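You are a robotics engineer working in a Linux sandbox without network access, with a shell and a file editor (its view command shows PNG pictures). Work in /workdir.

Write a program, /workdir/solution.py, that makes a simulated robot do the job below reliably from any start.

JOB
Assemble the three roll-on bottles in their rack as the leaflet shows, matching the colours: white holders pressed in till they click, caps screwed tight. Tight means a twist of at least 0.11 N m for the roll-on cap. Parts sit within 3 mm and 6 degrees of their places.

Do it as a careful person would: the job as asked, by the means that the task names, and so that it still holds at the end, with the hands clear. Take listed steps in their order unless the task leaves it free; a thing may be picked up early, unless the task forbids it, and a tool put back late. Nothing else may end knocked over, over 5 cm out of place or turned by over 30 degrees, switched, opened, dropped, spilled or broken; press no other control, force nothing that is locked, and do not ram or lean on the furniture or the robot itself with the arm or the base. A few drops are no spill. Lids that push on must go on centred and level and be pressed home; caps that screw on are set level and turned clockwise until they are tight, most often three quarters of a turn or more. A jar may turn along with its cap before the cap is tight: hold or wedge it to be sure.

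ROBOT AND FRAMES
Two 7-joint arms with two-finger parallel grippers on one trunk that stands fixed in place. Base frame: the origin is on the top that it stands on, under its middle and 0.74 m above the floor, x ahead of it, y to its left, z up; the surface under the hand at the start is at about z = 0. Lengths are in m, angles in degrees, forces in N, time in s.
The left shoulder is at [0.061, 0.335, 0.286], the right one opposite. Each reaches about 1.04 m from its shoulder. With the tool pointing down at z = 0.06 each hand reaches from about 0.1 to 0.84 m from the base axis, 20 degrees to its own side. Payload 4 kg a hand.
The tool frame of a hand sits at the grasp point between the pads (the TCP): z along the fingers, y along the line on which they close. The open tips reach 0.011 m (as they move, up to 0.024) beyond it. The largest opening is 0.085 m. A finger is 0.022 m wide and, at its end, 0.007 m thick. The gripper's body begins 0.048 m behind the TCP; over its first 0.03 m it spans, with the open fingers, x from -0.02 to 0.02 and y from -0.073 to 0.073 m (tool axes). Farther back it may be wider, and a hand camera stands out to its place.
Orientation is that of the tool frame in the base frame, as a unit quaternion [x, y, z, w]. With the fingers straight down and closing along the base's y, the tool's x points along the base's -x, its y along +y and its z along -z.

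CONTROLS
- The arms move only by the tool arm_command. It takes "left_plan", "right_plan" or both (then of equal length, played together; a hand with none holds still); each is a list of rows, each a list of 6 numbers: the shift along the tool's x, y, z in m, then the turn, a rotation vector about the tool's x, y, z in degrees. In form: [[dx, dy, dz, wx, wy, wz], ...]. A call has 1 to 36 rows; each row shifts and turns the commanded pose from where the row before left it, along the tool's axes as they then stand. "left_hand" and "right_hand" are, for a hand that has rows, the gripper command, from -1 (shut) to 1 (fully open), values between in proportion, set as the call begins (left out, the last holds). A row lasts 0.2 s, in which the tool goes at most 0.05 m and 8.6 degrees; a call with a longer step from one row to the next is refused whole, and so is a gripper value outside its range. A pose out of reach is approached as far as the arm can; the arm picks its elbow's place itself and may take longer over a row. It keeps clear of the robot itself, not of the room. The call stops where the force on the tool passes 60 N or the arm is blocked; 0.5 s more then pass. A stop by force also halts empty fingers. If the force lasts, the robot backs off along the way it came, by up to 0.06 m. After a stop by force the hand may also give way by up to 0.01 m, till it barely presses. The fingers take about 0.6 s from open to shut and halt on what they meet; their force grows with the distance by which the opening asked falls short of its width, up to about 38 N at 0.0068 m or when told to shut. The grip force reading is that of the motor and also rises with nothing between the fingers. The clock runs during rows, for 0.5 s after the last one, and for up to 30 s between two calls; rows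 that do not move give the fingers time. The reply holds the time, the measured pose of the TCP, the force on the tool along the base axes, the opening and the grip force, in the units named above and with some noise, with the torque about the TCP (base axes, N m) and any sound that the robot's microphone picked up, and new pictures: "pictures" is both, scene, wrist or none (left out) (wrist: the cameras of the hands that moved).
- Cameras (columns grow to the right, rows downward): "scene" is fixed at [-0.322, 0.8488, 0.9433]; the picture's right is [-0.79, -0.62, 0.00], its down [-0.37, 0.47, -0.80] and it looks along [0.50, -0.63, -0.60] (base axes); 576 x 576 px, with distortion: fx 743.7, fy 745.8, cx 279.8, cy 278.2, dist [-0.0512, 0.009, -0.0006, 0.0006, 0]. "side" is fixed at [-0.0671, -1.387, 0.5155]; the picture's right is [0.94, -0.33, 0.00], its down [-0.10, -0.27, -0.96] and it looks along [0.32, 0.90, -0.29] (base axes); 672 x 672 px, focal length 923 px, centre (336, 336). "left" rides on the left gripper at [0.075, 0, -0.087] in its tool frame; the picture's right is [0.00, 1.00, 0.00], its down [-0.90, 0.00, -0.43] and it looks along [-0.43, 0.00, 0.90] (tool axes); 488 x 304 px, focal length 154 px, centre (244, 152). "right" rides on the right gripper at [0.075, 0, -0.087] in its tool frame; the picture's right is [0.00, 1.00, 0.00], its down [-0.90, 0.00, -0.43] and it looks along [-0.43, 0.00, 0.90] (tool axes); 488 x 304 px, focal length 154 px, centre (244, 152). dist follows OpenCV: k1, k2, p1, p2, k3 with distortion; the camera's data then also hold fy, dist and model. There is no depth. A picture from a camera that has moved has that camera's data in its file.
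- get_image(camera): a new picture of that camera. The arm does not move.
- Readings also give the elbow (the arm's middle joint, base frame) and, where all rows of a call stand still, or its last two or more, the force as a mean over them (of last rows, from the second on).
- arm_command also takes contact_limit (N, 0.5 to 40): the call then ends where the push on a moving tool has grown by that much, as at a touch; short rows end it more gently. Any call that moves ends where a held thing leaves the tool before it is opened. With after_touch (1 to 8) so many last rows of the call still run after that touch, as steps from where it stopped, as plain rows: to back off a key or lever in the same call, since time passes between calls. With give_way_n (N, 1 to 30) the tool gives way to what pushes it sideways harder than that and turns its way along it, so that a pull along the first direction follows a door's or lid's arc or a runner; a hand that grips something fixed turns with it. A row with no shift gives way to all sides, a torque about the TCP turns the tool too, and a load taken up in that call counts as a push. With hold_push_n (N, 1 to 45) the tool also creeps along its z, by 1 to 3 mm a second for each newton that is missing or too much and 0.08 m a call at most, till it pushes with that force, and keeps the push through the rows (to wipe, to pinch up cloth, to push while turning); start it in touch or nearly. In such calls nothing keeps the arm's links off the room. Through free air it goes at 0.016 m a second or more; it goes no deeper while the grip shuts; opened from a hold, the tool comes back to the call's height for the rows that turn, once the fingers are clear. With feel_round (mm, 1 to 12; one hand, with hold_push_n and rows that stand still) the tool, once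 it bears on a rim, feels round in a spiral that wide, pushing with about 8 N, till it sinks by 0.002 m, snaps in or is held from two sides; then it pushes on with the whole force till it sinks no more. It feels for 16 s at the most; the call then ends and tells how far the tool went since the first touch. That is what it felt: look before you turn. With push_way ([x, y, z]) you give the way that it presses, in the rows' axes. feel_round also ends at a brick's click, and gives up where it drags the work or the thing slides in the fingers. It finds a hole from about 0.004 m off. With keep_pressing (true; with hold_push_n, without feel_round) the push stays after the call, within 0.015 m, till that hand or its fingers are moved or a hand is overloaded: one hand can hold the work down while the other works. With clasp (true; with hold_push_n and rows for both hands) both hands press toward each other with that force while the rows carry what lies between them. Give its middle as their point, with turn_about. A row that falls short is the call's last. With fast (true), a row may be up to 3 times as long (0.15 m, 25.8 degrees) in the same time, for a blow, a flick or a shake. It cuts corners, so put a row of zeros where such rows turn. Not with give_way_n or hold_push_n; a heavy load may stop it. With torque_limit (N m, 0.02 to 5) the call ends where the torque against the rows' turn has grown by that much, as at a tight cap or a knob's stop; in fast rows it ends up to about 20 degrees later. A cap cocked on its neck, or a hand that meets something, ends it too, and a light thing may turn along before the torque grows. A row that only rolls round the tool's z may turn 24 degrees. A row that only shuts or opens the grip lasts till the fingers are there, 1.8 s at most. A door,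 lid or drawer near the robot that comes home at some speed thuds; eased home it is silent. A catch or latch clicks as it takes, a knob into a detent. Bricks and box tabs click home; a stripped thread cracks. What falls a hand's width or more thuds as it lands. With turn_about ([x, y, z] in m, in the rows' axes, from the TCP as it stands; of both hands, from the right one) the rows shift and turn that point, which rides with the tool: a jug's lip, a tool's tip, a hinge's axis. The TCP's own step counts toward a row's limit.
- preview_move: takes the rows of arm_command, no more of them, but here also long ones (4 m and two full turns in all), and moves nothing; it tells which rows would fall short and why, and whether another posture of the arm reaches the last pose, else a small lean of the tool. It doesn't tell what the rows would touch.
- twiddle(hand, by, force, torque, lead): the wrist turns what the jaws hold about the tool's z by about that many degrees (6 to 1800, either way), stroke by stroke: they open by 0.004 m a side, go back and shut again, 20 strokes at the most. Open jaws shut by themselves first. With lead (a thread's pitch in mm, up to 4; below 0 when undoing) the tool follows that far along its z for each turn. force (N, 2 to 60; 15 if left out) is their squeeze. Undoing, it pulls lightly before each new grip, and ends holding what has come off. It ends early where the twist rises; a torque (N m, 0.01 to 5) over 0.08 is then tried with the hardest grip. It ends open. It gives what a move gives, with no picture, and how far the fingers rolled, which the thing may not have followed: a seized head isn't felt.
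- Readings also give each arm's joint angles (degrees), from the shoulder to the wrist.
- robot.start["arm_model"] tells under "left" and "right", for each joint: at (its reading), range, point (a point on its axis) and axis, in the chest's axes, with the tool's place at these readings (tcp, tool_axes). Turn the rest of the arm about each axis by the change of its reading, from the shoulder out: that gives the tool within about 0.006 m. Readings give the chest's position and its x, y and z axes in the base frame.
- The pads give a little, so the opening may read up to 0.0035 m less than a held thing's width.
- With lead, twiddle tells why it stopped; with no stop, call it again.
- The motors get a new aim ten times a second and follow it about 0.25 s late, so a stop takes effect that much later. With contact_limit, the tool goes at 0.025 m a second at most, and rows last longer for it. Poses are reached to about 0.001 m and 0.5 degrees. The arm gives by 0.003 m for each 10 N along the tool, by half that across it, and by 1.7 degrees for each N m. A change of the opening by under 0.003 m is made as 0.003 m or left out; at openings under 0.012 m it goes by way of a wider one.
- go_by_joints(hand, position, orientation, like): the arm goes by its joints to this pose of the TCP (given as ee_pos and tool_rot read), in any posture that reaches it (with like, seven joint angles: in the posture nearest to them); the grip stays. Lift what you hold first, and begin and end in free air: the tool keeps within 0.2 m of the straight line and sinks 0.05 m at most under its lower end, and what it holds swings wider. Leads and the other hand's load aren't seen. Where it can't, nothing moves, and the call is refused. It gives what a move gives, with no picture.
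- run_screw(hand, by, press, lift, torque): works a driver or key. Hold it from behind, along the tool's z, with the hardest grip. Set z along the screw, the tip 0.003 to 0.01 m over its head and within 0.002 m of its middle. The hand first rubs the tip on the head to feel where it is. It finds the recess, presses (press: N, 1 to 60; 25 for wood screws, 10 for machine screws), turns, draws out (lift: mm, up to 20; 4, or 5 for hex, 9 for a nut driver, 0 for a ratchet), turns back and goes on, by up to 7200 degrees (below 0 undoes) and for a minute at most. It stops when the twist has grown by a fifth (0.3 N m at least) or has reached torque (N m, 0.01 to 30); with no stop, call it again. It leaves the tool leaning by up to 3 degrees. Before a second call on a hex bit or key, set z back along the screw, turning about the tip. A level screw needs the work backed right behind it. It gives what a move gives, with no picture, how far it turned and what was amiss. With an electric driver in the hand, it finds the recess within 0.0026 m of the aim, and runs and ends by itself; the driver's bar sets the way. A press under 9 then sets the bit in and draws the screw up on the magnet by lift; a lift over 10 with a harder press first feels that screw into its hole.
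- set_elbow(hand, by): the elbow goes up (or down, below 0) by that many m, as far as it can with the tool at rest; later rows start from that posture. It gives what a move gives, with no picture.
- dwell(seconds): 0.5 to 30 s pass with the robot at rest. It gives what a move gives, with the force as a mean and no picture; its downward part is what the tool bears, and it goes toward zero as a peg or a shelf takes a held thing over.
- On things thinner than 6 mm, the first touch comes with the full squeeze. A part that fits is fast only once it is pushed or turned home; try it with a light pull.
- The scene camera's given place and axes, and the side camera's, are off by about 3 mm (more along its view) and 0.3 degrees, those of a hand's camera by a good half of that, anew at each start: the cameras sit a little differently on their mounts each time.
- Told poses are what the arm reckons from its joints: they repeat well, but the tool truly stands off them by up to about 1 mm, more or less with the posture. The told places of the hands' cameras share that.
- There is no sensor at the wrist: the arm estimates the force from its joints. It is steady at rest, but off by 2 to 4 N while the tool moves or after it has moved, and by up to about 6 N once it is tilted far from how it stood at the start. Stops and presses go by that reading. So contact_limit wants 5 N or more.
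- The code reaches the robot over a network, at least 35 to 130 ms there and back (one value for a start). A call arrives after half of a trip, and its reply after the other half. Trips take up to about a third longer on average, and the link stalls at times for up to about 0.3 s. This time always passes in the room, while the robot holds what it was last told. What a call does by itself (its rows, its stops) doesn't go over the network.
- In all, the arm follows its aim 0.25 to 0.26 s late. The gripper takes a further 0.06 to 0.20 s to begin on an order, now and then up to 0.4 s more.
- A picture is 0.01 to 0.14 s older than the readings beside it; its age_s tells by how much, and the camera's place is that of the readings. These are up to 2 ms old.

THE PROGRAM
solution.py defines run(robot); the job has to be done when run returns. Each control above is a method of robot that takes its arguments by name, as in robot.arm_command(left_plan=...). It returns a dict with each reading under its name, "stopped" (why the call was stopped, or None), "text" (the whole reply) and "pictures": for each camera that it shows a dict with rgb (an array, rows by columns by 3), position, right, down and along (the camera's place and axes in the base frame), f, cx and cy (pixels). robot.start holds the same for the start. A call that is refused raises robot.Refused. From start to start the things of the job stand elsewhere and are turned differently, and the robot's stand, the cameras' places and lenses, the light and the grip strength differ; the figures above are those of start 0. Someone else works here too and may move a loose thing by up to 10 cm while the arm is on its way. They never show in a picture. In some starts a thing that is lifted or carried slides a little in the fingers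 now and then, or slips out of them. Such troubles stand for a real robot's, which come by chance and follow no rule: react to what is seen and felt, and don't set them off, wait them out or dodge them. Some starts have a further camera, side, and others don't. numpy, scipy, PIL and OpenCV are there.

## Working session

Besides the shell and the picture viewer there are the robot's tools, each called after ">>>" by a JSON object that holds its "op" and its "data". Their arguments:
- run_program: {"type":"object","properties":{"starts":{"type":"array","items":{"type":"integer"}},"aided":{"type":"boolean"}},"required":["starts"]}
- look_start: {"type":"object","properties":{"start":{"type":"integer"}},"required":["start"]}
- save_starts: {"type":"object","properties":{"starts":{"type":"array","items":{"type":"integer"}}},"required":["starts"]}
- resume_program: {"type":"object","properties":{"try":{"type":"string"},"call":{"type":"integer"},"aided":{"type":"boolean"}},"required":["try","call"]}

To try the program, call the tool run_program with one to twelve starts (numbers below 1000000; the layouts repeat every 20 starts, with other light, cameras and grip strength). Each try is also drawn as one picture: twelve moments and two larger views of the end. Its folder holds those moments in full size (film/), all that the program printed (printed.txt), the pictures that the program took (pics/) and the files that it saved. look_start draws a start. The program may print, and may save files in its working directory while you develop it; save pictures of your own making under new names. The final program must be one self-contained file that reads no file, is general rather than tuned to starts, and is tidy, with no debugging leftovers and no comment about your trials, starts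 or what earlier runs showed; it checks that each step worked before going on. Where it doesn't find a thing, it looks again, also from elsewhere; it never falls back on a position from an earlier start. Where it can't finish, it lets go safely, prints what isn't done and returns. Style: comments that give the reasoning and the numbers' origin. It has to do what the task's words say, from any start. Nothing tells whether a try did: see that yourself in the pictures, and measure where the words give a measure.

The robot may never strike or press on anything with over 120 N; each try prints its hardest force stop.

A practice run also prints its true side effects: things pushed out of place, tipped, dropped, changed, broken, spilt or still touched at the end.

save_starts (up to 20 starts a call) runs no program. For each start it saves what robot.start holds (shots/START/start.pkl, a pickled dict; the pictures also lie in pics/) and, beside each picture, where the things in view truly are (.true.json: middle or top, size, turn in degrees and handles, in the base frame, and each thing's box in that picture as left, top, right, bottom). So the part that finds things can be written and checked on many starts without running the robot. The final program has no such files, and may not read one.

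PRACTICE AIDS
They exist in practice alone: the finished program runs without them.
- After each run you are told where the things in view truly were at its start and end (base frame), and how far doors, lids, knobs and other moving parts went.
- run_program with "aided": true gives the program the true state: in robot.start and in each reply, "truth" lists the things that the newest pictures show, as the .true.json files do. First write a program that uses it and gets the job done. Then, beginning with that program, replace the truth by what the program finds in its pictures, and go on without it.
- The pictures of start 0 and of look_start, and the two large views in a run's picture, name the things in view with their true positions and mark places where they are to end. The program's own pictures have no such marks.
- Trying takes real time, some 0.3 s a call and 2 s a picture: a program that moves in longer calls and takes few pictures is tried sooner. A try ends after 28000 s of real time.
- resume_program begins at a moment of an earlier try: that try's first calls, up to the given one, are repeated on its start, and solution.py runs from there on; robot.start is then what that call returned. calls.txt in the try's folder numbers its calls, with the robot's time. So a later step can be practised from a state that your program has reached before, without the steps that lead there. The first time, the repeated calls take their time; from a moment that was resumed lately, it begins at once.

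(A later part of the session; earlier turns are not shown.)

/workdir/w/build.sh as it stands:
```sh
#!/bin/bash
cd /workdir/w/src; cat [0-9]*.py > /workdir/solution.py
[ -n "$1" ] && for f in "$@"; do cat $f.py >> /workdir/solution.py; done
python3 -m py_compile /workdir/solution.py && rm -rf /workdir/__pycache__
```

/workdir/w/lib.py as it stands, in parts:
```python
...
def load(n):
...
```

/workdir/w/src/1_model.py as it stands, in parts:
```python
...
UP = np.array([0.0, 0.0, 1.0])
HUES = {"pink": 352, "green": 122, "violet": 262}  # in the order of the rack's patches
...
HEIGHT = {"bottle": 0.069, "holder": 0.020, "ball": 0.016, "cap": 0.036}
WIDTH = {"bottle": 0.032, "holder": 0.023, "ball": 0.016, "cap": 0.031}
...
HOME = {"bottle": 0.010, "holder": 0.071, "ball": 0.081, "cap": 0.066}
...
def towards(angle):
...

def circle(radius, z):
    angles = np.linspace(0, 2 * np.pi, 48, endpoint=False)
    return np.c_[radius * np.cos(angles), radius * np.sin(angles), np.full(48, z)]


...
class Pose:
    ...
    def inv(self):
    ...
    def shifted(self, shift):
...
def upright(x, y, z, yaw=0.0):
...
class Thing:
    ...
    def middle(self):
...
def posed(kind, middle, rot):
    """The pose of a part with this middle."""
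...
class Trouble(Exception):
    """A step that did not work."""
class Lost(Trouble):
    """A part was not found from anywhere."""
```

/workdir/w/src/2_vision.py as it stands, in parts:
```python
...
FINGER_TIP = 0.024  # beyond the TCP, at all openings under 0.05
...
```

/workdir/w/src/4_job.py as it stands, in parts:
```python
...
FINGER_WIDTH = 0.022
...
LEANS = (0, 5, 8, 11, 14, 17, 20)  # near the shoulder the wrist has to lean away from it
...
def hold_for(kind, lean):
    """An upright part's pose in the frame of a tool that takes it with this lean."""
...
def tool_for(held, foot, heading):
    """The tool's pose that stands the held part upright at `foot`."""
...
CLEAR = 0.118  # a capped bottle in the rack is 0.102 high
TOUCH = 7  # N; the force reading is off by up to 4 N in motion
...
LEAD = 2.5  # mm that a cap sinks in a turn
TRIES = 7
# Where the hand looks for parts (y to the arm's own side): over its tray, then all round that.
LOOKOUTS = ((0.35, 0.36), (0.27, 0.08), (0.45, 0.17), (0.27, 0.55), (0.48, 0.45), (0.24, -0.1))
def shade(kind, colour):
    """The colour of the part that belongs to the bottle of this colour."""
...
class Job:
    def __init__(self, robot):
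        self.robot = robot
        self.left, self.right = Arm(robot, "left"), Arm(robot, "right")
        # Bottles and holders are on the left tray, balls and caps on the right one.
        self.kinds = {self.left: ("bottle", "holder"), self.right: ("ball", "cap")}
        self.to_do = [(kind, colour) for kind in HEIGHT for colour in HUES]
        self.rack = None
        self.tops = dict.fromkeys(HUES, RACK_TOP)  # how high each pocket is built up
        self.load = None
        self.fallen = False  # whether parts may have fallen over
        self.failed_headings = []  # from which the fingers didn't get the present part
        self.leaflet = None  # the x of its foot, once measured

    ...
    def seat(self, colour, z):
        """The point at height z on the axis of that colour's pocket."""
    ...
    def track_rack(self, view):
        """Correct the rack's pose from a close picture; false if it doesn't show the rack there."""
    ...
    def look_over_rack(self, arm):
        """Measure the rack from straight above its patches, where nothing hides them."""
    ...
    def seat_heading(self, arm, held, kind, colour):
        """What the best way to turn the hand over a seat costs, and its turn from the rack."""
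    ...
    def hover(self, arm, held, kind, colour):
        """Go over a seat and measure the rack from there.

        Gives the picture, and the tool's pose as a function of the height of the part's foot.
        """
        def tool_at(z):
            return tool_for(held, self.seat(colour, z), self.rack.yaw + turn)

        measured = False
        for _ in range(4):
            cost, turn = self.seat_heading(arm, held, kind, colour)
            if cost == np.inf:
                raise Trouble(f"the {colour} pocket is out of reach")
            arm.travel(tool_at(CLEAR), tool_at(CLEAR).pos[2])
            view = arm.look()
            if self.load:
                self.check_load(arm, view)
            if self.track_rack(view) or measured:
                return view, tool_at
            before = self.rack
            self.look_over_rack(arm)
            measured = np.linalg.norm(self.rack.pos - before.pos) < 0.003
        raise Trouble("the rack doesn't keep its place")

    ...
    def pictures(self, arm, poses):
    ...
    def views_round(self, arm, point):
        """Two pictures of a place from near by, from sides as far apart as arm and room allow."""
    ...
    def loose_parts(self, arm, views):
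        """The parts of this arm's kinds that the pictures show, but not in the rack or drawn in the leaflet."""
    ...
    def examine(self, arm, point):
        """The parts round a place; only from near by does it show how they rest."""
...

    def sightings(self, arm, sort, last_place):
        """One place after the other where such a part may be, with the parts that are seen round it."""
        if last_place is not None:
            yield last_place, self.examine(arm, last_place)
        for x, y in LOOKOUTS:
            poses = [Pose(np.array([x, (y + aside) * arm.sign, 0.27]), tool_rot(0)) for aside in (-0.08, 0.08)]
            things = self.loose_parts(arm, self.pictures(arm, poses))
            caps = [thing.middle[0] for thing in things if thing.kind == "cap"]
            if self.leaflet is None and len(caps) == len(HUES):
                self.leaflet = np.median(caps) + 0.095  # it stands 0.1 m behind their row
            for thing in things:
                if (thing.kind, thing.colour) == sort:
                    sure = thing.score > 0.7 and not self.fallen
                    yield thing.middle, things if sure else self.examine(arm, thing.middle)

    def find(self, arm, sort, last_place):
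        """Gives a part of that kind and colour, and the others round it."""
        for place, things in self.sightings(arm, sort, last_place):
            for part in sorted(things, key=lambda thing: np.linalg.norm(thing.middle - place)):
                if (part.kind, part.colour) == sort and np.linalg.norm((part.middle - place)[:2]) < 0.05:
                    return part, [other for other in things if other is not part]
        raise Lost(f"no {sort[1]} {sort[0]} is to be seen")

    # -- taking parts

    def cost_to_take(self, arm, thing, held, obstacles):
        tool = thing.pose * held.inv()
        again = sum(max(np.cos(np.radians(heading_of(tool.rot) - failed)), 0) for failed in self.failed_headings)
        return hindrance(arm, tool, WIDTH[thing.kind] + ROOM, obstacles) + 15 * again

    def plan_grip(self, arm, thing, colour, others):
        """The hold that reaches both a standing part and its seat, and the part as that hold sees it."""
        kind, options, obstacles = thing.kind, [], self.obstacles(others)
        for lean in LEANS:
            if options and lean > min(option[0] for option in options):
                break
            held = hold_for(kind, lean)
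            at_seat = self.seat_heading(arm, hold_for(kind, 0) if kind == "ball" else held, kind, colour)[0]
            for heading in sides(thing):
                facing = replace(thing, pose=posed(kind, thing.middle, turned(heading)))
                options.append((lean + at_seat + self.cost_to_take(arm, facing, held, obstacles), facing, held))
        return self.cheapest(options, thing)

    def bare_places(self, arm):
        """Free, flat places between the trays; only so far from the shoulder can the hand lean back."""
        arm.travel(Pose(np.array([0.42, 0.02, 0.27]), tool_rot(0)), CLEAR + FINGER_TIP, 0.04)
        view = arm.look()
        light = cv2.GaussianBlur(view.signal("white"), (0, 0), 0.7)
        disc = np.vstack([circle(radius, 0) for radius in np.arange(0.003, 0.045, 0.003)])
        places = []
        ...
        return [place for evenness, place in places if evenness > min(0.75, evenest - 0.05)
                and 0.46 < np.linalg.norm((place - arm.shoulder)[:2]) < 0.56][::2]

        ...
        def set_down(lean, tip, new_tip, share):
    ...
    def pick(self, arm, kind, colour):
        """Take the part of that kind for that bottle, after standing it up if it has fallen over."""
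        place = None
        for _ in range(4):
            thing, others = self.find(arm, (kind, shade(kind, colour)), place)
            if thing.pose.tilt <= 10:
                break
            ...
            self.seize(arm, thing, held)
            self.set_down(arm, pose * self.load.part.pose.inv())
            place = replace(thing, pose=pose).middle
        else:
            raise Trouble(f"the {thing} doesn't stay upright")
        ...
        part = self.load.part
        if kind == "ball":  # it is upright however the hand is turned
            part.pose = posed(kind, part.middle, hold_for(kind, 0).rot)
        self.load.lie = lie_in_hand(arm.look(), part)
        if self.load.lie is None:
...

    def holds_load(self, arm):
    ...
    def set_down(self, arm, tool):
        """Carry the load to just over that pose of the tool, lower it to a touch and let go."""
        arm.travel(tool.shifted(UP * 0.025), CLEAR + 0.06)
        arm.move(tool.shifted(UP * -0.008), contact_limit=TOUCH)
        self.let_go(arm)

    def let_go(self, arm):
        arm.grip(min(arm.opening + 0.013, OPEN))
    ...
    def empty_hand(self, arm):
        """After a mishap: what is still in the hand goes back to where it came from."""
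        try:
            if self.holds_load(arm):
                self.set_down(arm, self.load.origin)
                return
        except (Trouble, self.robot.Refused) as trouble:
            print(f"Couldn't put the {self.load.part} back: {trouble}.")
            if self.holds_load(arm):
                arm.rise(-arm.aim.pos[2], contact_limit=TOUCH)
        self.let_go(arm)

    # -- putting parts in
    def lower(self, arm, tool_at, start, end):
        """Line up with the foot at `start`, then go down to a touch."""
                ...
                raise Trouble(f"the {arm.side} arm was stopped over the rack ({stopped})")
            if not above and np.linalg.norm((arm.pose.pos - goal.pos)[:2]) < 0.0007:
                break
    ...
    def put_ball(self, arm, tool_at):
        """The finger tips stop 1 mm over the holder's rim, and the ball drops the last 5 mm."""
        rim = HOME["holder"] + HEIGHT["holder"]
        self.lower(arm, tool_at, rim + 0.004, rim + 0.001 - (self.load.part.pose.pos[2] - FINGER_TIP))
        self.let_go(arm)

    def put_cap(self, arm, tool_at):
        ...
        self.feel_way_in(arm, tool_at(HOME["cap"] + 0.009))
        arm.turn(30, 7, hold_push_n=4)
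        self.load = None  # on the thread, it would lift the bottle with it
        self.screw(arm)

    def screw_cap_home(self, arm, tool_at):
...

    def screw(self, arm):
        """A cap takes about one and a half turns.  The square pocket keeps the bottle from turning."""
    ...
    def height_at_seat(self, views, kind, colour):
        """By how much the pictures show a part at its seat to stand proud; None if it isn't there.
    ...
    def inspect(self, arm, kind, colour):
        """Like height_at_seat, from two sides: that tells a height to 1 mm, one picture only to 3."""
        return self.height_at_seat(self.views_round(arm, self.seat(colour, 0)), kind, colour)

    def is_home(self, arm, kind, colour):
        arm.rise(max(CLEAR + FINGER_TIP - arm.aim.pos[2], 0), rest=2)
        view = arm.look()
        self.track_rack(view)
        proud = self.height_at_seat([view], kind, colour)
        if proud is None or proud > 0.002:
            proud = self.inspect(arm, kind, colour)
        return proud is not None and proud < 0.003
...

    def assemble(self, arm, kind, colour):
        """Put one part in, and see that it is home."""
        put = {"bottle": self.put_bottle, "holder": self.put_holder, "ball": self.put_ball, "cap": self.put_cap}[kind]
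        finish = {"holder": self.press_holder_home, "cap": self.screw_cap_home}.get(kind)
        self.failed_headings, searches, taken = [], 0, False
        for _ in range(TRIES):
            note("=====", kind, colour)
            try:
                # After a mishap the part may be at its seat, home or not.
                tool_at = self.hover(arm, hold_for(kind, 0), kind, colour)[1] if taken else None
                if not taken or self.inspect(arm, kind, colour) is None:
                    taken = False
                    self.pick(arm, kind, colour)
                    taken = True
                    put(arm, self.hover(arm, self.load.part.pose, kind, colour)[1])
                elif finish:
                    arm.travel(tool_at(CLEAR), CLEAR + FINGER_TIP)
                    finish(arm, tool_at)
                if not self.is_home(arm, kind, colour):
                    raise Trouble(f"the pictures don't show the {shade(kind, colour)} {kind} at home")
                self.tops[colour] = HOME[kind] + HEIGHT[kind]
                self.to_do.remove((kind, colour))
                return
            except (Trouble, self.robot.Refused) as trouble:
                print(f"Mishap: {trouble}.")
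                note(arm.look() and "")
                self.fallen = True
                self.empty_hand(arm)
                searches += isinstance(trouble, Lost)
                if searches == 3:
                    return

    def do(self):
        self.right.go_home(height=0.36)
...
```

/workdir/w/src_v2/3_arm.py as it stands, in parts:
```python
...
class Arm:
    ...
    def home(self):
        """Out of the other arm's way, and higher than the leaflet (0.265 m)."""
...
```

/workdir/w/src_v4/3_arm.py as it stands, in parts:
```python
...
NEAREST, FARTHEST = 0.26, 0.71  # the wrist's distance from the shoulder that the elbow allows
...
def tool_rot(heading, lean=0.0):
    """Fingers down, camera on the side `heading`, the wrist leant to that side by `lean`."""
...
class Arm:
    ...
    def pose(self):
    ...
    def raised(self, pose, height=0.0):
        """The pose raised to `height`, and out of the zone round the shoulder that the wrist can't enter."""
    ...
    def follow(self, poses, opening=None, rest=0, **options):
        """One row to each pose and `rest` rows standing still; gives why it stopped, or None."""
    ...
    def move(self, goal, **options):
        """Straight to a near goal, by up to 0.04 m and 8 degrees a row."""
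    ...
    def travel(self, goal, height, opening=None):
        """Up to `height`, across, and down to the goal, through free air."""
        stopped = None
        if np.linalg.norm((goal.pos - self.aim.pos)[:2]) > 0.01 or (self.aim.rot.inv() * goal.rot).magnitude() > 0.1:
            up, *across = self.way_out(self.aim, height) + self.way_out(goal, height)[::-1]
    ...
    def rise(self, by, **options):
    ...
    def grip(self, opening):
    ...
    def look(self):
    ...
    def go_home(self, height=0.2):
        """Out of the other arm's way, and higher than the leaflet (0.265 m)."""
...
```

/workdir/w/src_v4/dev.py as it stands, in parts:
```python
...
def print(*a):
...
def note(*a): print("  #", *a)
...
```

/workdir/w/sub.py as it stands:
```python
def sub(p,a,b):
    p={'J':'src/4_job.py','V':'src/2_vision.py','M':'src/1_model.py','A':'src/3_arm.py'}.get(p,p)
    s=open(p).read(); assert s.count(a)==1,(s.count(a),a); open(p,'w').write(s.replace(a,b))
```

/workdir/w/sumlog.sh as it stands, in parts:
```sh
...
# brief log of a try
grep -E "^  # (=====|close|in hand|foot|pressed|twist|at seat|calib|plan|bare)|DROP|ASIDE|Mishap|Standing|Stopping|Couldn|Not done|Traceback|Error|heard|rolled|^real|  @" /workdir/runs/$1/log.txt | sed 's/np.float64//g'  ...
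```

```bash
cd /workdir/w && cat > e3.py <<'EOF'
from sub import sub
a=open('src/4_job.py').read()
i=a.index('    def sightings(self'); j=a.index('    # -- taking parts')
a=a[:i]+'''    def sightings(self, arm):
        """The parts that are seen from one place after the other, with a test of which are seen well."""
        place, self.last_place = self.last_place, None
        if place is not None:
            yield self.examine(arm, place), lambda thing: apart(thing.middle, place) < 0.035
        for x, y in LOOKOUTS:
            poses = [Pose(np.array([x, (y + aside) * arm.sign, 0.27]), tool_rot(0)) for aside in (-0.08, 0.08)]
            things = self.loose_parts(arm, self.pictures(arm, poses))
            caps = [thing.middle[0] for thing in things if thing.kind == "cap"]
            if self.leaflet is None and len(caps) == len(HUES):
                self.leaflet = np.median(caps) + 0.095  # it stands 0.1 m behind their row
            yield things, lambda thing: thing.score > 0.7 and not self.fallen

    def find(self, arm, kind, colour):
        """Gives a part of that kind and colour, and the others round it."""
        def wanted(things):
            return [thing for thing in things if (thing.kind, thing.colour) == (kind, colour)]

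        for things, seen_well in self.sightings(arm):
            for thing in wanted(things):
                near = things if seen_well(thing) else self.examine(arm, thing.middle)
                part = min(wanted(near), key=lambda other: apart(other.middle, thing.middle), default=None)
                if part and apart(part.middle, thing.middle) < 0.035:
                    return part, [other for other in near if other is not part]
        raise Lost(f"no {colour} {kind} is to be seen")

'''+a[j:]
i=a.index('    def assemble(self'); j=a.index('    def do(self')
a=a[:i]+'''    def assemble(self, arm, kind, colour):
        """Put one part in, and see that it is home."""
        put = {"bottle": self.put_bottle, "holder": self.put_holder, "ball": self.put_ball, "cap": self.put_cap}[kind]
        self.failed_headings, self.last_place = [], None
        searches, maybe_in = 0, False
        for _ in range(TRIES):
            note("=====", kind, colour)
            try:
                if maybe_in and self.inspect(arm, kind, colour) is not None:
                    self.finish(arm, kind, colour)
                else:
                    maybe_in = False
                    self.pick(arm, kind, colour)
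                    maybe_in = True
                    put(arm, self.hover(arm, self.load.part.pose, kind, colour))
                if not self.is_home(arm, kind, colour):
                    raise Trouble(f"the pictures don't show the {shade(kind, colour)} {kind} at home")
                self.tops[colour] = HOME[kind] + HEIGHT[kind]
                self.to_do.remove((kind, colour))
                return
            except (Trouble, self.robot.Refused) as trouble:
                print(f"Mishap: {trouble}.")
                note(arm.look() and "")
                self.fallen = True
                maybe_in &= not self.empty_hand(arm)
                searches += isinstance(trouble, Lost)
                if searches == SEARCHES:
                    return

'''+a[j:]
open('src/4_job.py','w').write(a)
sub('M','''def circle(radius, z):''','''def apart(first, second):
    """The distance between two points, seen from above."""
    return np.linalg.norm((first - second)[:2])


def circle(radius, z):''')
sub('A','if np.linalg.norm((goal.pos - self.aim.pos)[:2]) > 0.01 or','if apart(goal.pos, self.aim.pos) > 0.01 or')
sub('J','0.46 < np.linalg.norm((place - arm.shoulder)[:2]) < 0.56','0.46 < apart(place, arm.shoulder) < 0.56')
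sub('J','np.linalg.norm((arm.pose.pos - goal.pos)[:2]) < 0.0007','apart(arm.pose.pos, goal.pos) < 0.0007')
sub('J','TRIES = 7\n','TRIES, SEARCHES = 15, 3  # for one part, before it is given up\n')
sub('J','''        self.fallen = False  # whether''','''        self.last_place = None  # where the hand set down or lost the present part
        self.fallen = False  # whether''')
sub('J','''        place = None
        for _ in range(4):
            thing, others = self.find(arm, (kind, shade(kind, colour)), place)
''','''        for _ in range(4):
            thing, others = self.find(arm, kind, shade(kind, colour))
''')
sub('J','''            place = replace(thing, pose=pose).middle
''','')
sub('J','''        arm.move(tool.shifted(UP * -0.008), contact_limit=TOUCH)
        self.let_go(arm)
''','''        arm.move(tool.shifted(UP * -0.008), contact_limit=TOUCH)
        self.last_place = arm.pose(self.load.part.middle)
        self.let_go(arm)
''')
sub('J','''        """After a mishap: what is still in the hand goes back to where it came from."""
        try:
            if self.holds_load(arm):
                self.set_down(arm, self.load.origin)
                return
        except (Trouble, self.robot.Refused) as trouble:
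            print(f"Couldn't put the {self.load.part} back: {trouble}.")
            if self.holds_load(arm):
                arm.rise(-arm.aim.pos[2], contact_limit=TOUCH)
        self.let_go(arm)
''','''        """After a mishap, what is still in the hand goes back to where it came from; true if it did."""
        try:
            if self.holds_load(arm):
                self.set_down(arm, self.load.origin)
                return True
        except (Trouble, self.robot.Refused) as trouble:
            print(f"Couldn't put the {self.load.part} back: {trouble}.")
            if self.holds_load(arm):
                arm.rise(-arm.aim.pos[2], contact_limit=TOUCH)
        if self.load:  # a move ends where its load leaves the fingers
            self.last_place = arm.pose(self.load.part.middle)
        self.let_go(arm)
        return False
''')
# hover gives only tool_at
sub('J','''        """Go over a seat and measure the rack from there.

        Gives the picture, and the tool's pose as a function of the height of the part's foot.
        """
''','''        """Go over a seat and measure the rack; gives the tool's pose as a function of the height of the part's foot."""
''')
sub('J','return view, tool_at','return tool_at')
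# ball lean at the seat
sub('J','''            at_seat = self.seat_heading(arm, hold_for(kind, 0) if kind == "ball" else held, kind, colour)[0]
''','''            at_seat = 0 if kind == "ball" else self.seat_heading(arm, held, kind, colour)[0]
''')
sub('J','''        if kind == "ball":  # it is upright however the hand is turned
            part.pose = posed(kind, part.middle, hold_for(kind, 0).rot)
''','''        if kind == "ball":  # it is upright however the hand leans
            lean = min(LEANS, key=lambda lean: lean + self.seat_heading(arm, hold_for(kind, lean), kind, colour)[0])
            part.pose = posed(kind, part.middle, hold_for(kind, lean).rot)
''')
sub('J','''        rim = HOME["holder"] + HEIGHT["holder"]
        self.lower(arm, tool_at, rim + 0.004, rim + 0.001 - (self.load.part.pose.pos[2] - FINGER_TIP))
''','''        tips = tool_at(0)([[side * FINGER_WIDTH / 2, 0, FINGER_TIP] for side in (-1, 1)])[:, 2].min()
        end = HOME["holder"] + HEIGHT["holder"] + 0.001 - tips
        self.lower(arm, tool_at, end + 0.008, end)
''')
sub('J','''        arm.turn(30, 7, hold_push_n=4)
        self.load = None  # on the thread, it would lift the bottle with it
        self.screw(arm)
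''','''        cap, self.load = self.load.part, None  # on the thread, it would lift the bottle with it
        if cap.pose.tilt > 178:
            arm.turn(30, 7, hold_push_n=4)
            self.screw(arm)
        else:  # a leaning hand can't turn it about its axis
            self.let_go(arm)
            self.finish(arm, "cap", cap.colour)
''')
sub('J','''    def screw(self, arm):''','''    def finish(self, arm, kind, colour):
        """Bring home a holder or cap that stands on its bottle, with a hand that gets over it upright."""
        action = {"holder": self.press_holder_home, "cap": self.screw_cap_home}.get(kind)
        held = hold_for(kind, 0)
        if not action:
            return
        if self.seat_heading(arm, held, kind, colour)[0] < np.inf:
            action(arm, self.hover(arm, held, kind, colour))
            return
        other = self.left if arm is self.right else self.right
        arm.go_home()
        try:
            action(other, self.hover(other, held, kind, colour))
        finally:
            self.let_go(other)
            other.go_home()

    def screw(self, arm):''')
sub('J','''        arm.rise(max(CLEAR + FINGER_TIP - arm.aim.pos[2], 0), rest=2)
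        view = arm.look()
        self.track_rack(view)
        proud = self.height_at_seat([view], kind, colour)
        if proud is None or proud > 0.002:
''','''        proud = None
        if apart(arm.pose.pos, self.seat(colour, 0)) < 0.03:
            arm.rise(max(CLEAR + FINGER_TIP - arm.aim.pos[2], 0), rest=2)
            view = arm.look()
            self.track_rack(view)
            proud = self.height_at_seat([view], kind, colour)
        if proud is None or proud > 0.002:
''')
sub('J','''        return self.height_at_seat(self.views_round(arm, self.seat(colour, 0)), kind, colour)
''','''        views = self.views_round(arm, self.seat(colour, 0))
        if not any(self.track_rack(view) for view in views):
            self.look_over_rack(arm)
        return self.height_at_seat(views, kind, colour)
''')
EOF
python3 e3.py && cat > src/chaos.py <<'EOF'
# ---- chaos: parts are let go during the carry, or aimed aside
_hover = Job.hover
_state = {}
def _chaos(J):
    if not _state:
        rng = np.random.default_rng(int(J.robot.start["left_ee_pos"][0] * 1e4) + int(J.rack.pos[1] * 1e5) % 1000 + SEED)
        _state["rng"] = rng
        _state["drop"] = {(k, list(HUES)[rng.integers(3)]) for k in HEIGHT} | {(k, list(HUES)[rng.integers(3)]) for k in ("holder", "cap")}
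        _state["aside"] = {(k, list(HUES)[rng.integers(3)]) for k in HEIGHT if k != "ball"}
    return _state
def _chaos_hover(self, arm, held, kind, colour):
    S = _chaos(self)
    if self.load and (kind, colour) in S["drop"]:
        S["drop"].remove((kind, colour))
        share = min(1, max(0, S["rng"].uniform(-0.5, 1.1)))
        end = tool_for(held, self.seat(colour, CLEAR), self.rack.yaw + self.seat_heading(arm, held, kind, colour)[1])
        start = arm.aim
        turn = (start.rot.inv() * end.rot).as_rotvec()
        pos = start.pos + (end.pos - start.pos) * share; pos[2] = end.pos[2] if share else S["rng"].uniform(start.pos[2] + .03, end.pos[2])
        try: arm.travel(arm.raised(Pose(pos, start.rot * Rot.from_rotvec(turn * share))), pos[2])
        except Trouble: pass
        print("DROP", kind, colour, round(share, 2), arm.pose.pos)
        v = S["rng"].normal(0, 1, 3) * [0.01, 0.01, 0]
        arm.follow([arm.aim.shifted(v * k) for k in (1, 2, 3)], opening=arm.opening + 0.01)
        arm.grip(WIDTH[kind] - 0.008)
        raise Trouble("dropped")
    tool_at = _hover(self, arm, held, kind, colour)
    if self.load and (kind, colour) in S["aside"]:
        S["aside"].remove((kind, colour))
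        off = towards(S["rng"].uniform(0, 360)) * S["rng"].uniform(0.0015, 0.0035)
        print("ASIDE", kind, colour, off * 1000)
        return lambda z: tool_at(z).shifted(off)
    return tool_at
Job.hover = _chaos_hover
SEED = 1
EOF
cat > src/exp.py <<'EOF'
# ---- experiment: the finishing paths (holder let go unpressed, caps taken with a lean, short reach)
_put_holder = Job.put_holder
_n = [0]
def _lazy_holder(self, arm, tool_at):
    _n[0] += 1
    if _n[0] == 2: return _put_holder(self, arm, tool_at)
    self.lower(arm, tool_at, HOME["bottle"] + HEIGHT["bottle"] + 0.004, HOME["holder"] - 0.002)
    self.let_go(arm)
    raise Trouble("DROP left unpressed")
Job.put_holder = _lazy_holder
_plan_grip = Job.plan_grip
def _leaning(self, arm, thing, colour, others):
    global LEANS, NEAREST
    if thing.kind == "ball": NEAREST = 0.285
    keep = LEANS
    if thing.kind == "cap" and colour != "green": LEANS = LEANS[2:] if colour == "pink" else LEANS[4:]
    try: return _plan_grip(self, arm, thing, colour, others)
    finally: LEANS = keep
Job.plan_grip = _leaning
EOF
./build.sh dev exp && python3 - <<'EOF'
import json,glob,numpy as np
for s in range(20):
    T=[t for f in glob.glob(f'/workdir/shots/{s}/pics/*.true.json') for t in (lambda d:d if isinstance(d,list) else d.get('things',d))(json.load(open(f)))]
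    r=[t for t in T if t['name']=='capping rack'][0]; a=np.radians(r['yaw']); R=np.array([[np.cos(a),-np.sin(a)],[np.sin(a),np.cos(a)]])
    P=[r['centre'][:2]+R@[.066*i,.008] for i in(-1,0,1)]
    print(s,r['centre'][:2],r['yaw'],'R %.3f L %.3f mast %.3f'%(min(np.linalg.norm(p-[.06,-.33]) for p in P),min(np.linalg.norm(p-[.06,.33]) for p in P),min(np.linalg.norm(p) for p in P)))
EOF
```

```text
0 [0.258, -0.022] 140.0 R 0.356 L 0.346 mast 0.203
1 [0.14, -0.039] 69.0 R 0.237 L 0.319 mast 0.137
2 [0.194, -0.018] -97.0 R 0.280 L 0.321 mast 0.203
3 [0.173, 0.017] -60.0 R 0.331 L 0.266 mast 0.166
4 [0.195, 0.052] 113.0 R 0.353 L 0.243 mast 0.194
5 [0.178, 0.035] -93.0 R 0.323 L 0.263 mast 0.185
6 [0.17, 0.038] 92.0 R 0.319 L 0.247 mast 0.166
7 [0.212, 0.196] -149.0 R 0.495 L 0.201 mast 0.223
8 [0.23, -0.108] -1.0 R 0.254 L 0.441 mast 0.192
9 [0.211, 0.034] -55.0 R 0.370 L 0.266 mast 0.202
10 [0.218, 0.139] -95.0 R 0.433 L 0.213 mast 0.232
11 [0.222, 0.103] 88.0 R 0.397 L 0.224 mast 0.215
12 [0.207, 0.084] 112.0 R 0.386 L 0.220 mast 0.215
13 [0.208, 0.01] 142.0 R 0.352 L 0.300 mast 0.157
14 [0.212, -0.08] 20.0 R 0.251 L 0.429 mast 0.175
15 [0.183, -0.01] -147.0 R 0.287 L 0.360 mast 0.142
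16 [0.197, -0.057] -34.0 R 0.312 L 0.354 mast 0.147
17 [0.2, -0.005] -37.0 R 0.352 L 0.303 mast 0.158
18 [0.197, 0.06] -83.0 R 0.360 L 0.245 mast 0.213
19 [0.252, -0.055] 172.0 R 0.303 L 0.404 mast 0.193
```

>>> {"op": "run_program", "data": {"starts": [1,7], "aided": true}}

```text
start 1: the program ran to its end; ended at 893 s after 449 calls; force stops 0; side effects: none; picture: runs/022_start1/film.png
truly, at the start (base frame, m): capping rack middle [0.14, -0.039, 0.015], turned 69.0 degrees; roll-on bottle middle [0.422, 0.405, 0.04], turned -96.0 degrees; roller ball middle [0.244, -0.375, 0.013], turned -87.0 degrees; roll-on bottle middle [0.415, 0.333, 0.04], turned -96.0 degrees; roller ball middle [0.237, -0.231, 0.013], turned -87.0 degrees; roll-on bottle middle [0.43, 0.477, 0.04], turned -96.0 degrees; roller ball middle [0.24, -0.303, 0.013], turned -87.0 degrees; ball holder middle [0.311, 0.489, 0.015], turned -96.0 degrees; roll-on cap middle [0.356, -0.225, 0.023], turned -87.0 degrees; ball holder middle [0.303, 0.418, 0.015], turned -96.0 degrees; roll-on cap middle [0.36, -0.296, 0.023], turned -87.0 degrees; ball holder middle [0.295, 0.346, 0.015], turned -96.0 degrees; roll-on cap middle [0.364, -0.368, 0.023], turned -87.0 degrees; roll-on leaflet middle [0.56, -0.33, 0.133], turned -90.0 degrees; second roll-on tray middle [0.3, -0.3, 0.006], turned -87.0 degrees; first roll-on tray middle [0.363, 0.411, 0.006], turned -96.0 degrees
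truly, at the end (base frame, m): capping rack middle [0.14, -0.039, 0.015], turned 69.0 degrees; roll-on bottle middle [0.109, -0.097, 0.045], turned 157.0 degrees; roller ball middle [0.109, -0.098, 0.089], turned -45.0 degrees; roll-on bottle middle [0.133, -0.036, 0.045], turned -113.0 degrees; roller ball middle [0.132, -0.036, 0.089], turned -90.0 degrees; roll-on bottle middle [0.156, 0.026, 0.045], turned 157.0 degrees; roller ball middle [0.157, 0.025, 0.089], turned -100.0 degrees; ball holder middle [0.109, -0.097, 0.081], turned -164.0 degrees; roll-on cap middle [0.109, -0.097, 0.084], turned 41.0 degrees; ball holder middle [0.133, -0.036, 0.081], turned -149.0 degrees; roll-on cap middle [0.133, -0.036, 0.084], turned 70.0 degrees; ball holder middle [0.156, 0.026, 0.081], turned -119.0 degrees; roll-on cap middle [0.156, 0.026, 0.084], turned 159.0 degrees; first roll-on tray middle [0.363, 0.411, 0.006], turned -96.0 degrees; second roll-on tray middle [0.3, -0.3, 0.006], turned -87.0 degrees; roll-on leaflet middle [0.56, -0.33, 0.133], turned -90.0 degrees
Mishap: DROP left unpressed.
Mishap: DROP left unpressed.
real 1455 cpu 44

start 7: the program ran to its end; ended at 1049 s after 526 calls; force stops 0; side effects: none; picture: runs/022_start7/film.png
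truly, at the start (base frame, m): capping rack middle [0.212, 0.196, 0.015], turned -149.0 degrees; roll-on bottle middle [0.415, 0.454, 0.04], turned -87.0 degrees; roller ball middle [0.245, -0.31, 0.013], turned -90.0 degrees; roll-on bottle middle [0.419, 0.382, 0.04], turned -87.0 degrees; roller ball middle [0.245, -0.166, 0.013], turned -90.0 degrees; roll-on bottle middle [0.411, 0.526, 0.04], turned -87.0 degrees; roller ball middle [0.245, -0.238, 0.013], turned -90.0 degrees; ball holder middle [0.291, 0.52, 0.015], turned -87.0 degrees; roll-on cap middle [0.365, -0.166, 0.023], turned -90.0 degrees; ball holder middle [0.295, 0.448, 0.015], turned -87.0 degrees; roll-on cap middle [0.365, -0.238, 0.023], turned -90.0 degrees; ball holder middle [0.299, 0.376, 0.015], turned -87.0 degrees; roll-on cap middle [0.365, -0.31, 0.023], turned -90.0 degrees; first roll-on tray middle [0.355, 0.451, 0.006], turned -87.0 degrees; second roll-on tray middle [0.305, -0.238, 0.006], turned -90.0 degrees; roll-on leaflet middle [0.57, -0.308, 0.133], turned -90.0 degrees
truly, at the end (base frame, m): capping rack middle [0.211, 0.196, 0.015], turned -151.0 degrees; roll-on bottle middle [0.273, 0.221, 0.045], turned -153.0 degrees; roller ball middle [0.273, 0.221, 0.089], turned 10.0 degrees; roll-on bottle middle [0.215, 0.189, 0.045], turned -63.0 degrees; roller ball middle [0.215, 0.189, 0.089], turned 20.0 degrees; roll-on bottle middle [0.157, 0.157, 0.045], turned -153.0 degrees; roller ball middle [0.157, 0.158, 0.089], turned -17.0 degrees; ball holder middle [0.157, 0.157, 0.081], turned 135.0 degrees; roll-on cap middle [0.273, 0.221, 0.084], turned 133.0 degrees; ball holder middle [0.273, 0.221, 0.081], turned -59.0 degrees; roll-on cap middle [0.215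, 0.189, 0.084], turned 26.0 degrees; ball holder middle [0.215, 0.189, 0.081], turned -91.0 degrees; roll-on cap middle [0.157, 0.157, 0.084], turned 177.0 degrees; first roll-on tray middle [0.355, 0.451, 0.006], turned -87.0 degrees; roll-on leaflet middle [0.57, -0.308, 0.133], turned -90.0 degrees; second roll-on tray middle [0.305, -0.238, 0.006], turned -90.0 degrees
Mishap: DROP left unpressed.
Mishap: DROP left unpressed.
Mishap: the green cap is not where it was.
Mishap: the violet cap slid in the fingers.
real 1784 cpu 51
```

```bash
cd /workdir/w && for s in 1 7; do echo == $s; grep -E "=====|# (foot|pressed|twist|at seat|round)|Mishap|rolled|heard" ../runs/022_start$s/log.txt | sed 's/np.float64//g' | sed -E 's/^ +([0-9.]+ [lr]) .* (l[0-9.]+) w.*\] /\1 \2 /' | cut -c1-190 | awk '/===== holder/{p=1} p'; done
```

```text
== 1
  # ===== holder pink
  # foot 0.07539876035569583
Mishap: DROP left unpressed.
  # ===== holder pink
  # round 0.2
  # at seat holder [([0.3, 0.2, 3.4], (0.98), 327), ([0.2, 0.2, 3.5], (0.98), 327), ([-0.0, 0.4, 14.6], (0.29), 344)]
  # foot 0.0842
266.4 l l0.3 heard: snap
  # pressed 20 0.1147 snap
  # at seat holder [([1.0, -0.5, 1.3], (0.83), 167), ([1.3, -0.8, 2.2], (0.84), 170), ([0.4, -0.1, 12.0], (0.33), 154)]
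  # round 0.2
  # at seat holder [([-0.0, 0.2, -0.7], (0.97), 322), ([-0.1, 0.2, -0.6], (0.97), 322), ([0.2, 0.3, 10.8], (0.28), 340)]
  # ===== holder green
  # round 0.2
  # foot 0.07640005724232783
339.2 l l0.4 heard: snap
  # pressed 15 0.1055 snap
  # at seat holder [([0.8, -1.0, 1.5], (0.89), 201), ([1.2, -1.3, 2.2], (0.9), 203), ([-0.3, -0.3, 10.4], (0.33), 211)]
  # round 0.2
  # at seat holder [([-0.0, -0.2, -0.7], (0.96), 312), ([-0.0, -0.2, -0.6], (0.96), 314), ([-0.2, -0.2, 10.6], (0.26), 320)]
  # ===== holder violet
  # round 0.2
  # foot 0.07599077082143671
Mishap: DROP left unpressed.
  # ===== holder violet
  # round 0.2
  # at seat holder [([0.1, -0.5, 2.9], (0.96), 326), ([0.1, -0.5, 2.9], (0.96), 326), ([-0.1, -0.3, 14.0], (0.32), 342)]
  # foot 0.08299999999999999
440.1 l l0.4 heard: snap
  # pressed 20 0.1149 snap
  # at seat holder [([0.6, -1.1, 0.4], (0.84), 182), ([1.0, -1.3, 1.3], (0.85), 183), ([-0.2, -0.7, 10.3], (0.35), 162)]
  # ===== ball pink
  # foot 0.08586161346524529
  # at seat ball [([-0.5, 0.0, 0.3], (1.0), 50), ([0.2, 0.2, 2.2], (1.0), 51), ([0.6, 0.7, 7.4], (0.36), 53)]
  # ===== ball green
  # foot 0.08588533360553655
  # at seat ball [([-0.4, -0.5, -1.1], (1.0), 49), ([0.3, -0.5, 1.9], (0.96), 50), ([0.8, 0.1, 8.5], (0.23), 53)]
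  # ===== ball violet
  # foot 0.08606962404908727
  # at seat ball [([-0.2, -0.3, -1.8], (0.84), 49), ([0.4, -0.5, 2.8], (0.64), 50), ([0.6, 0.2, 9.5], (0.13), 53)]
  # ===== cap pink
  # foot 0.07021487294088752
638.5 l l0.4 fingers rolled: 500.0 | strokes: 5 | stopped: the twist at the wrist rose to the torque asked for
  # twist 0.24000000000000002
  # round 0.7
  # at seat cap [([0.1, 0.1, 1.2], (0.68), 208), ([0.2, 0.1, 1.3], (0.68), 208), ([0.3, -0.2, 10.2], (0.31), 220)]
  # ===== cap green
  # foot 0.06989911685646898
757.1 r l0.7 fingers rolled: 493.0 | strokes: 6 | stopped: the twist at the wrist rose to the torque asked for
  # twist 0.6699999999999999
  # at seat cap [([-0.5, 0.1, 0.3], (0.74), 115), ([-0.0, 0.0, 1.0], (0.73), 115), ([-0.3, 0.1, 10.5], (0.31), 122)]
  # ===== cap violet
  # foot 0.08969882323444503
  # pressed 6 0.1071 
864.8 r l0.2 fingers rolled: 509.0 | strokes: 6 | stopped: the twist at the wrist rose to the torque asked for
  # twist 0.7
  # at seat cap [([0.2, 0.4, 1.0], (0.6), 87), ([1.0, 0.9, 2.6], (0.65), 88), ([1.3, 0.9, 7.8], (0.49), 89)]
  # round 0.2
  # at seat cap [([0.2, 0.2, 0.8], (0.82), 208), ([0.2, 0.3, 0.8], (0.82), 208), ([0.1, 0.2, 11.6], (0.31), 220)]
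== 7
  # ===== holder pink
  # foot 0.07790128395157736
Mishap: DROP left unpressed.
  # ===== holder pink
  # round 0.2
  # at seat holder [([0.4, -0.1, 6.1], (0.67), 227), ([0.4, -0.3, 7.1], (0.76), 230), ([0.1, -1.0, 8.4], (0.66), 227)]
  # foot 0.0858
295.6 l l0.3 heard: snap
  # pressed 20 0.1149 snap
  # at seat holder [([0.4, 0.6, 0.6], (0.84), 165), ([0.7, 1.3, 2.4], (0.87), 166), ([0.5, -0.2, 11.9], (0.25), 138)]
  # round 0.2
  # at seat holder [([0.1, 0.0, 0.0], (0.91), 237), ([0.1, -0.2, 0.5], (0.91), 237), ([-0.1, -0.2, 11.2], (0.38), 219)]
  # ===== holder green
  # round 0.2
  # foot 0.07649116130710523
  # pressed 15 0.1093 
373.9 l l5.1 heard: snap
  # pressed 22 0.1054 snap
  # at seat holder [([0.8, -0.2, 0.6], (0.85), 128), ([1.5, -0.0, 2.0], (0.85), 127), ([0.1, -0.5, 11.4], (0.31), 107)]
  # ===== holder violet
  # round 0.2
  # foot 0.07678981727089379
Mishap: DROP left unpressed.
  # ===== holder violet
  # round 0.2
  # at seat holder [([-0.1, 0.2, 4.6], (0.84), 250), ([-0.1, 0.2, 5.2], (0.79), 249), ([-0.2, 0.2, 5.4], (0.74), 251)]
  # foot 0.0844
485.7 r l0.4 heard: snap
  # pressed 20 0.1148 snap
  # round 0.2
  # at seat holder [([-0.2, 0.2, 0.6], (0.76), 250), ([-0.2, 0.1, 0.6], (0.74), 250), ([-0.3, 0.2, 11.8], (0.18), 244)]
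  # ===== ball pink
  # foot 0.08531050182724337
  # at seat ball [([-0.1, -0.1, 2.2], (0.86), 50), ([-0.5, 0.8, 4.3], (0.96), 51), ([-0.9, 1.5, 6.2], (1.0), 51)]
  # round 0.3
  # at seat ball [([-0.9, -0.3, 1.3], (0.9), 77), ([-0.9, -0.4, 1.7], (0.95), 77), ([-0.2, -0.5, 4.2], (0.52), 79)]
  # ===== ball green
  # foot 0.0864931483750225
  # at seat ball [([0.5, -0.4, -0.0], (0.92), 49), ([0.2, 0.1, 3.2], (0.84), 50), ([-0.2, 1.0, 6.1], (0.67), 51)]
  # ===== ball violet
  # foot 0.08612627233202735
  # at seat ball [([0.2, -0.4, -0.9], (0.8), 49), ([-0.3, -0.2, 3.8], (0.6), 50), ([-0.9, 0.6, 6.8], (0.52), 52)]
  # ===== cap pink
  # foot 0.06980146417900313
723.0 r l0.3 fingers rolled: 512.0 | strokes: 5 | stopped: the twist at the wrist rose to the torque asked for
  # twist 0.38
  # at seat cap [([0.1, -0.7, 1.2], (0.55), 114), ([0.6, -0.9, 2.1], (0.54), 114), ([-0.3, -0.6, 11.5], (0.17), 122)]
  # ===== cap green
Mishap: the green cap is not where it was.
  # ===== cap green
  # round 0.4
  # foot 0.07000118308853046
844.9 r l0.5 fingers rolled: 498.0 | strokes: 5 | stopped: the twist at the wrist rose to the torque asked for
  # twist 0.6599999999999999
  # at seat cap [([-0.0, -0.2, 0.0], (0.65), 113), ([0.4, -0.6, 1.0], (0.65), 114), ([0.5, -0.3, 9.8], (0.21), 121)]
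  # ===== cap violet
  # round 0.2
Mishap: the violet cap slid in the fingers.
  # ===== cap violet
  # round 0.2
  # foot 0.08988578777655568
  # pressed 6 0.1076 snap
1021.1 r l0.4 fingers rolled: 483.0 | strokes: 5 | stopped: the twist at the wrist rose to the torque asked for
  # twist 0.48
  # at seat cap [([-0.5, 0.3, 1.2], (0.62), 114), ([-0.1, -0.2, 2.1], (0.63), 114), ([0.2, 0.2, 10.3], (0.21), 121)]
  # round 0.2
  # at seat cap [([-0.0, -0.6, -0.0], (0.62), 204), ([-0.0, -0.6, 0.0], (0.62), 204), ([0.6, -1.1, 12.5], (0.26), 220)]
```

```bash
cd /workdir/w && python3 - <<'EOF'
from sub import sub
sub('J','''    def is_home(self, arm, kind, colour):
        proud = None
''','''    def stands_proud(self, arm, kind, colour):
        """The same for a part that was just put in; one picture does if it shows the part low enough."""
        proud = None
''')
sub('J','''        return proud is not None and proud < 0.003
''','''        return proud
''')
sub('J','''                    self.finish(arm, kind, colour)
                else:
''','''                    self.finish(arm, kind, colour)
                    limit = 0.006  # touch tells the height better than the pictures do
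                else:
''')
sub('J','''                    put(arm, self.hover(arm, self.load.part.pose, kind, colour))
                if not self.is_home(arm, kind, colour):
''','''                    put(arm, self.hover(arm, self.load.part.pose, kind, colour))
                    limit = 0.003
                proud = self.stands_proud(arm, kind, colour)
                if proud is None or proud > limit:
''')
EOF
./build.sh dev chaos
```

```text
(no output)
```

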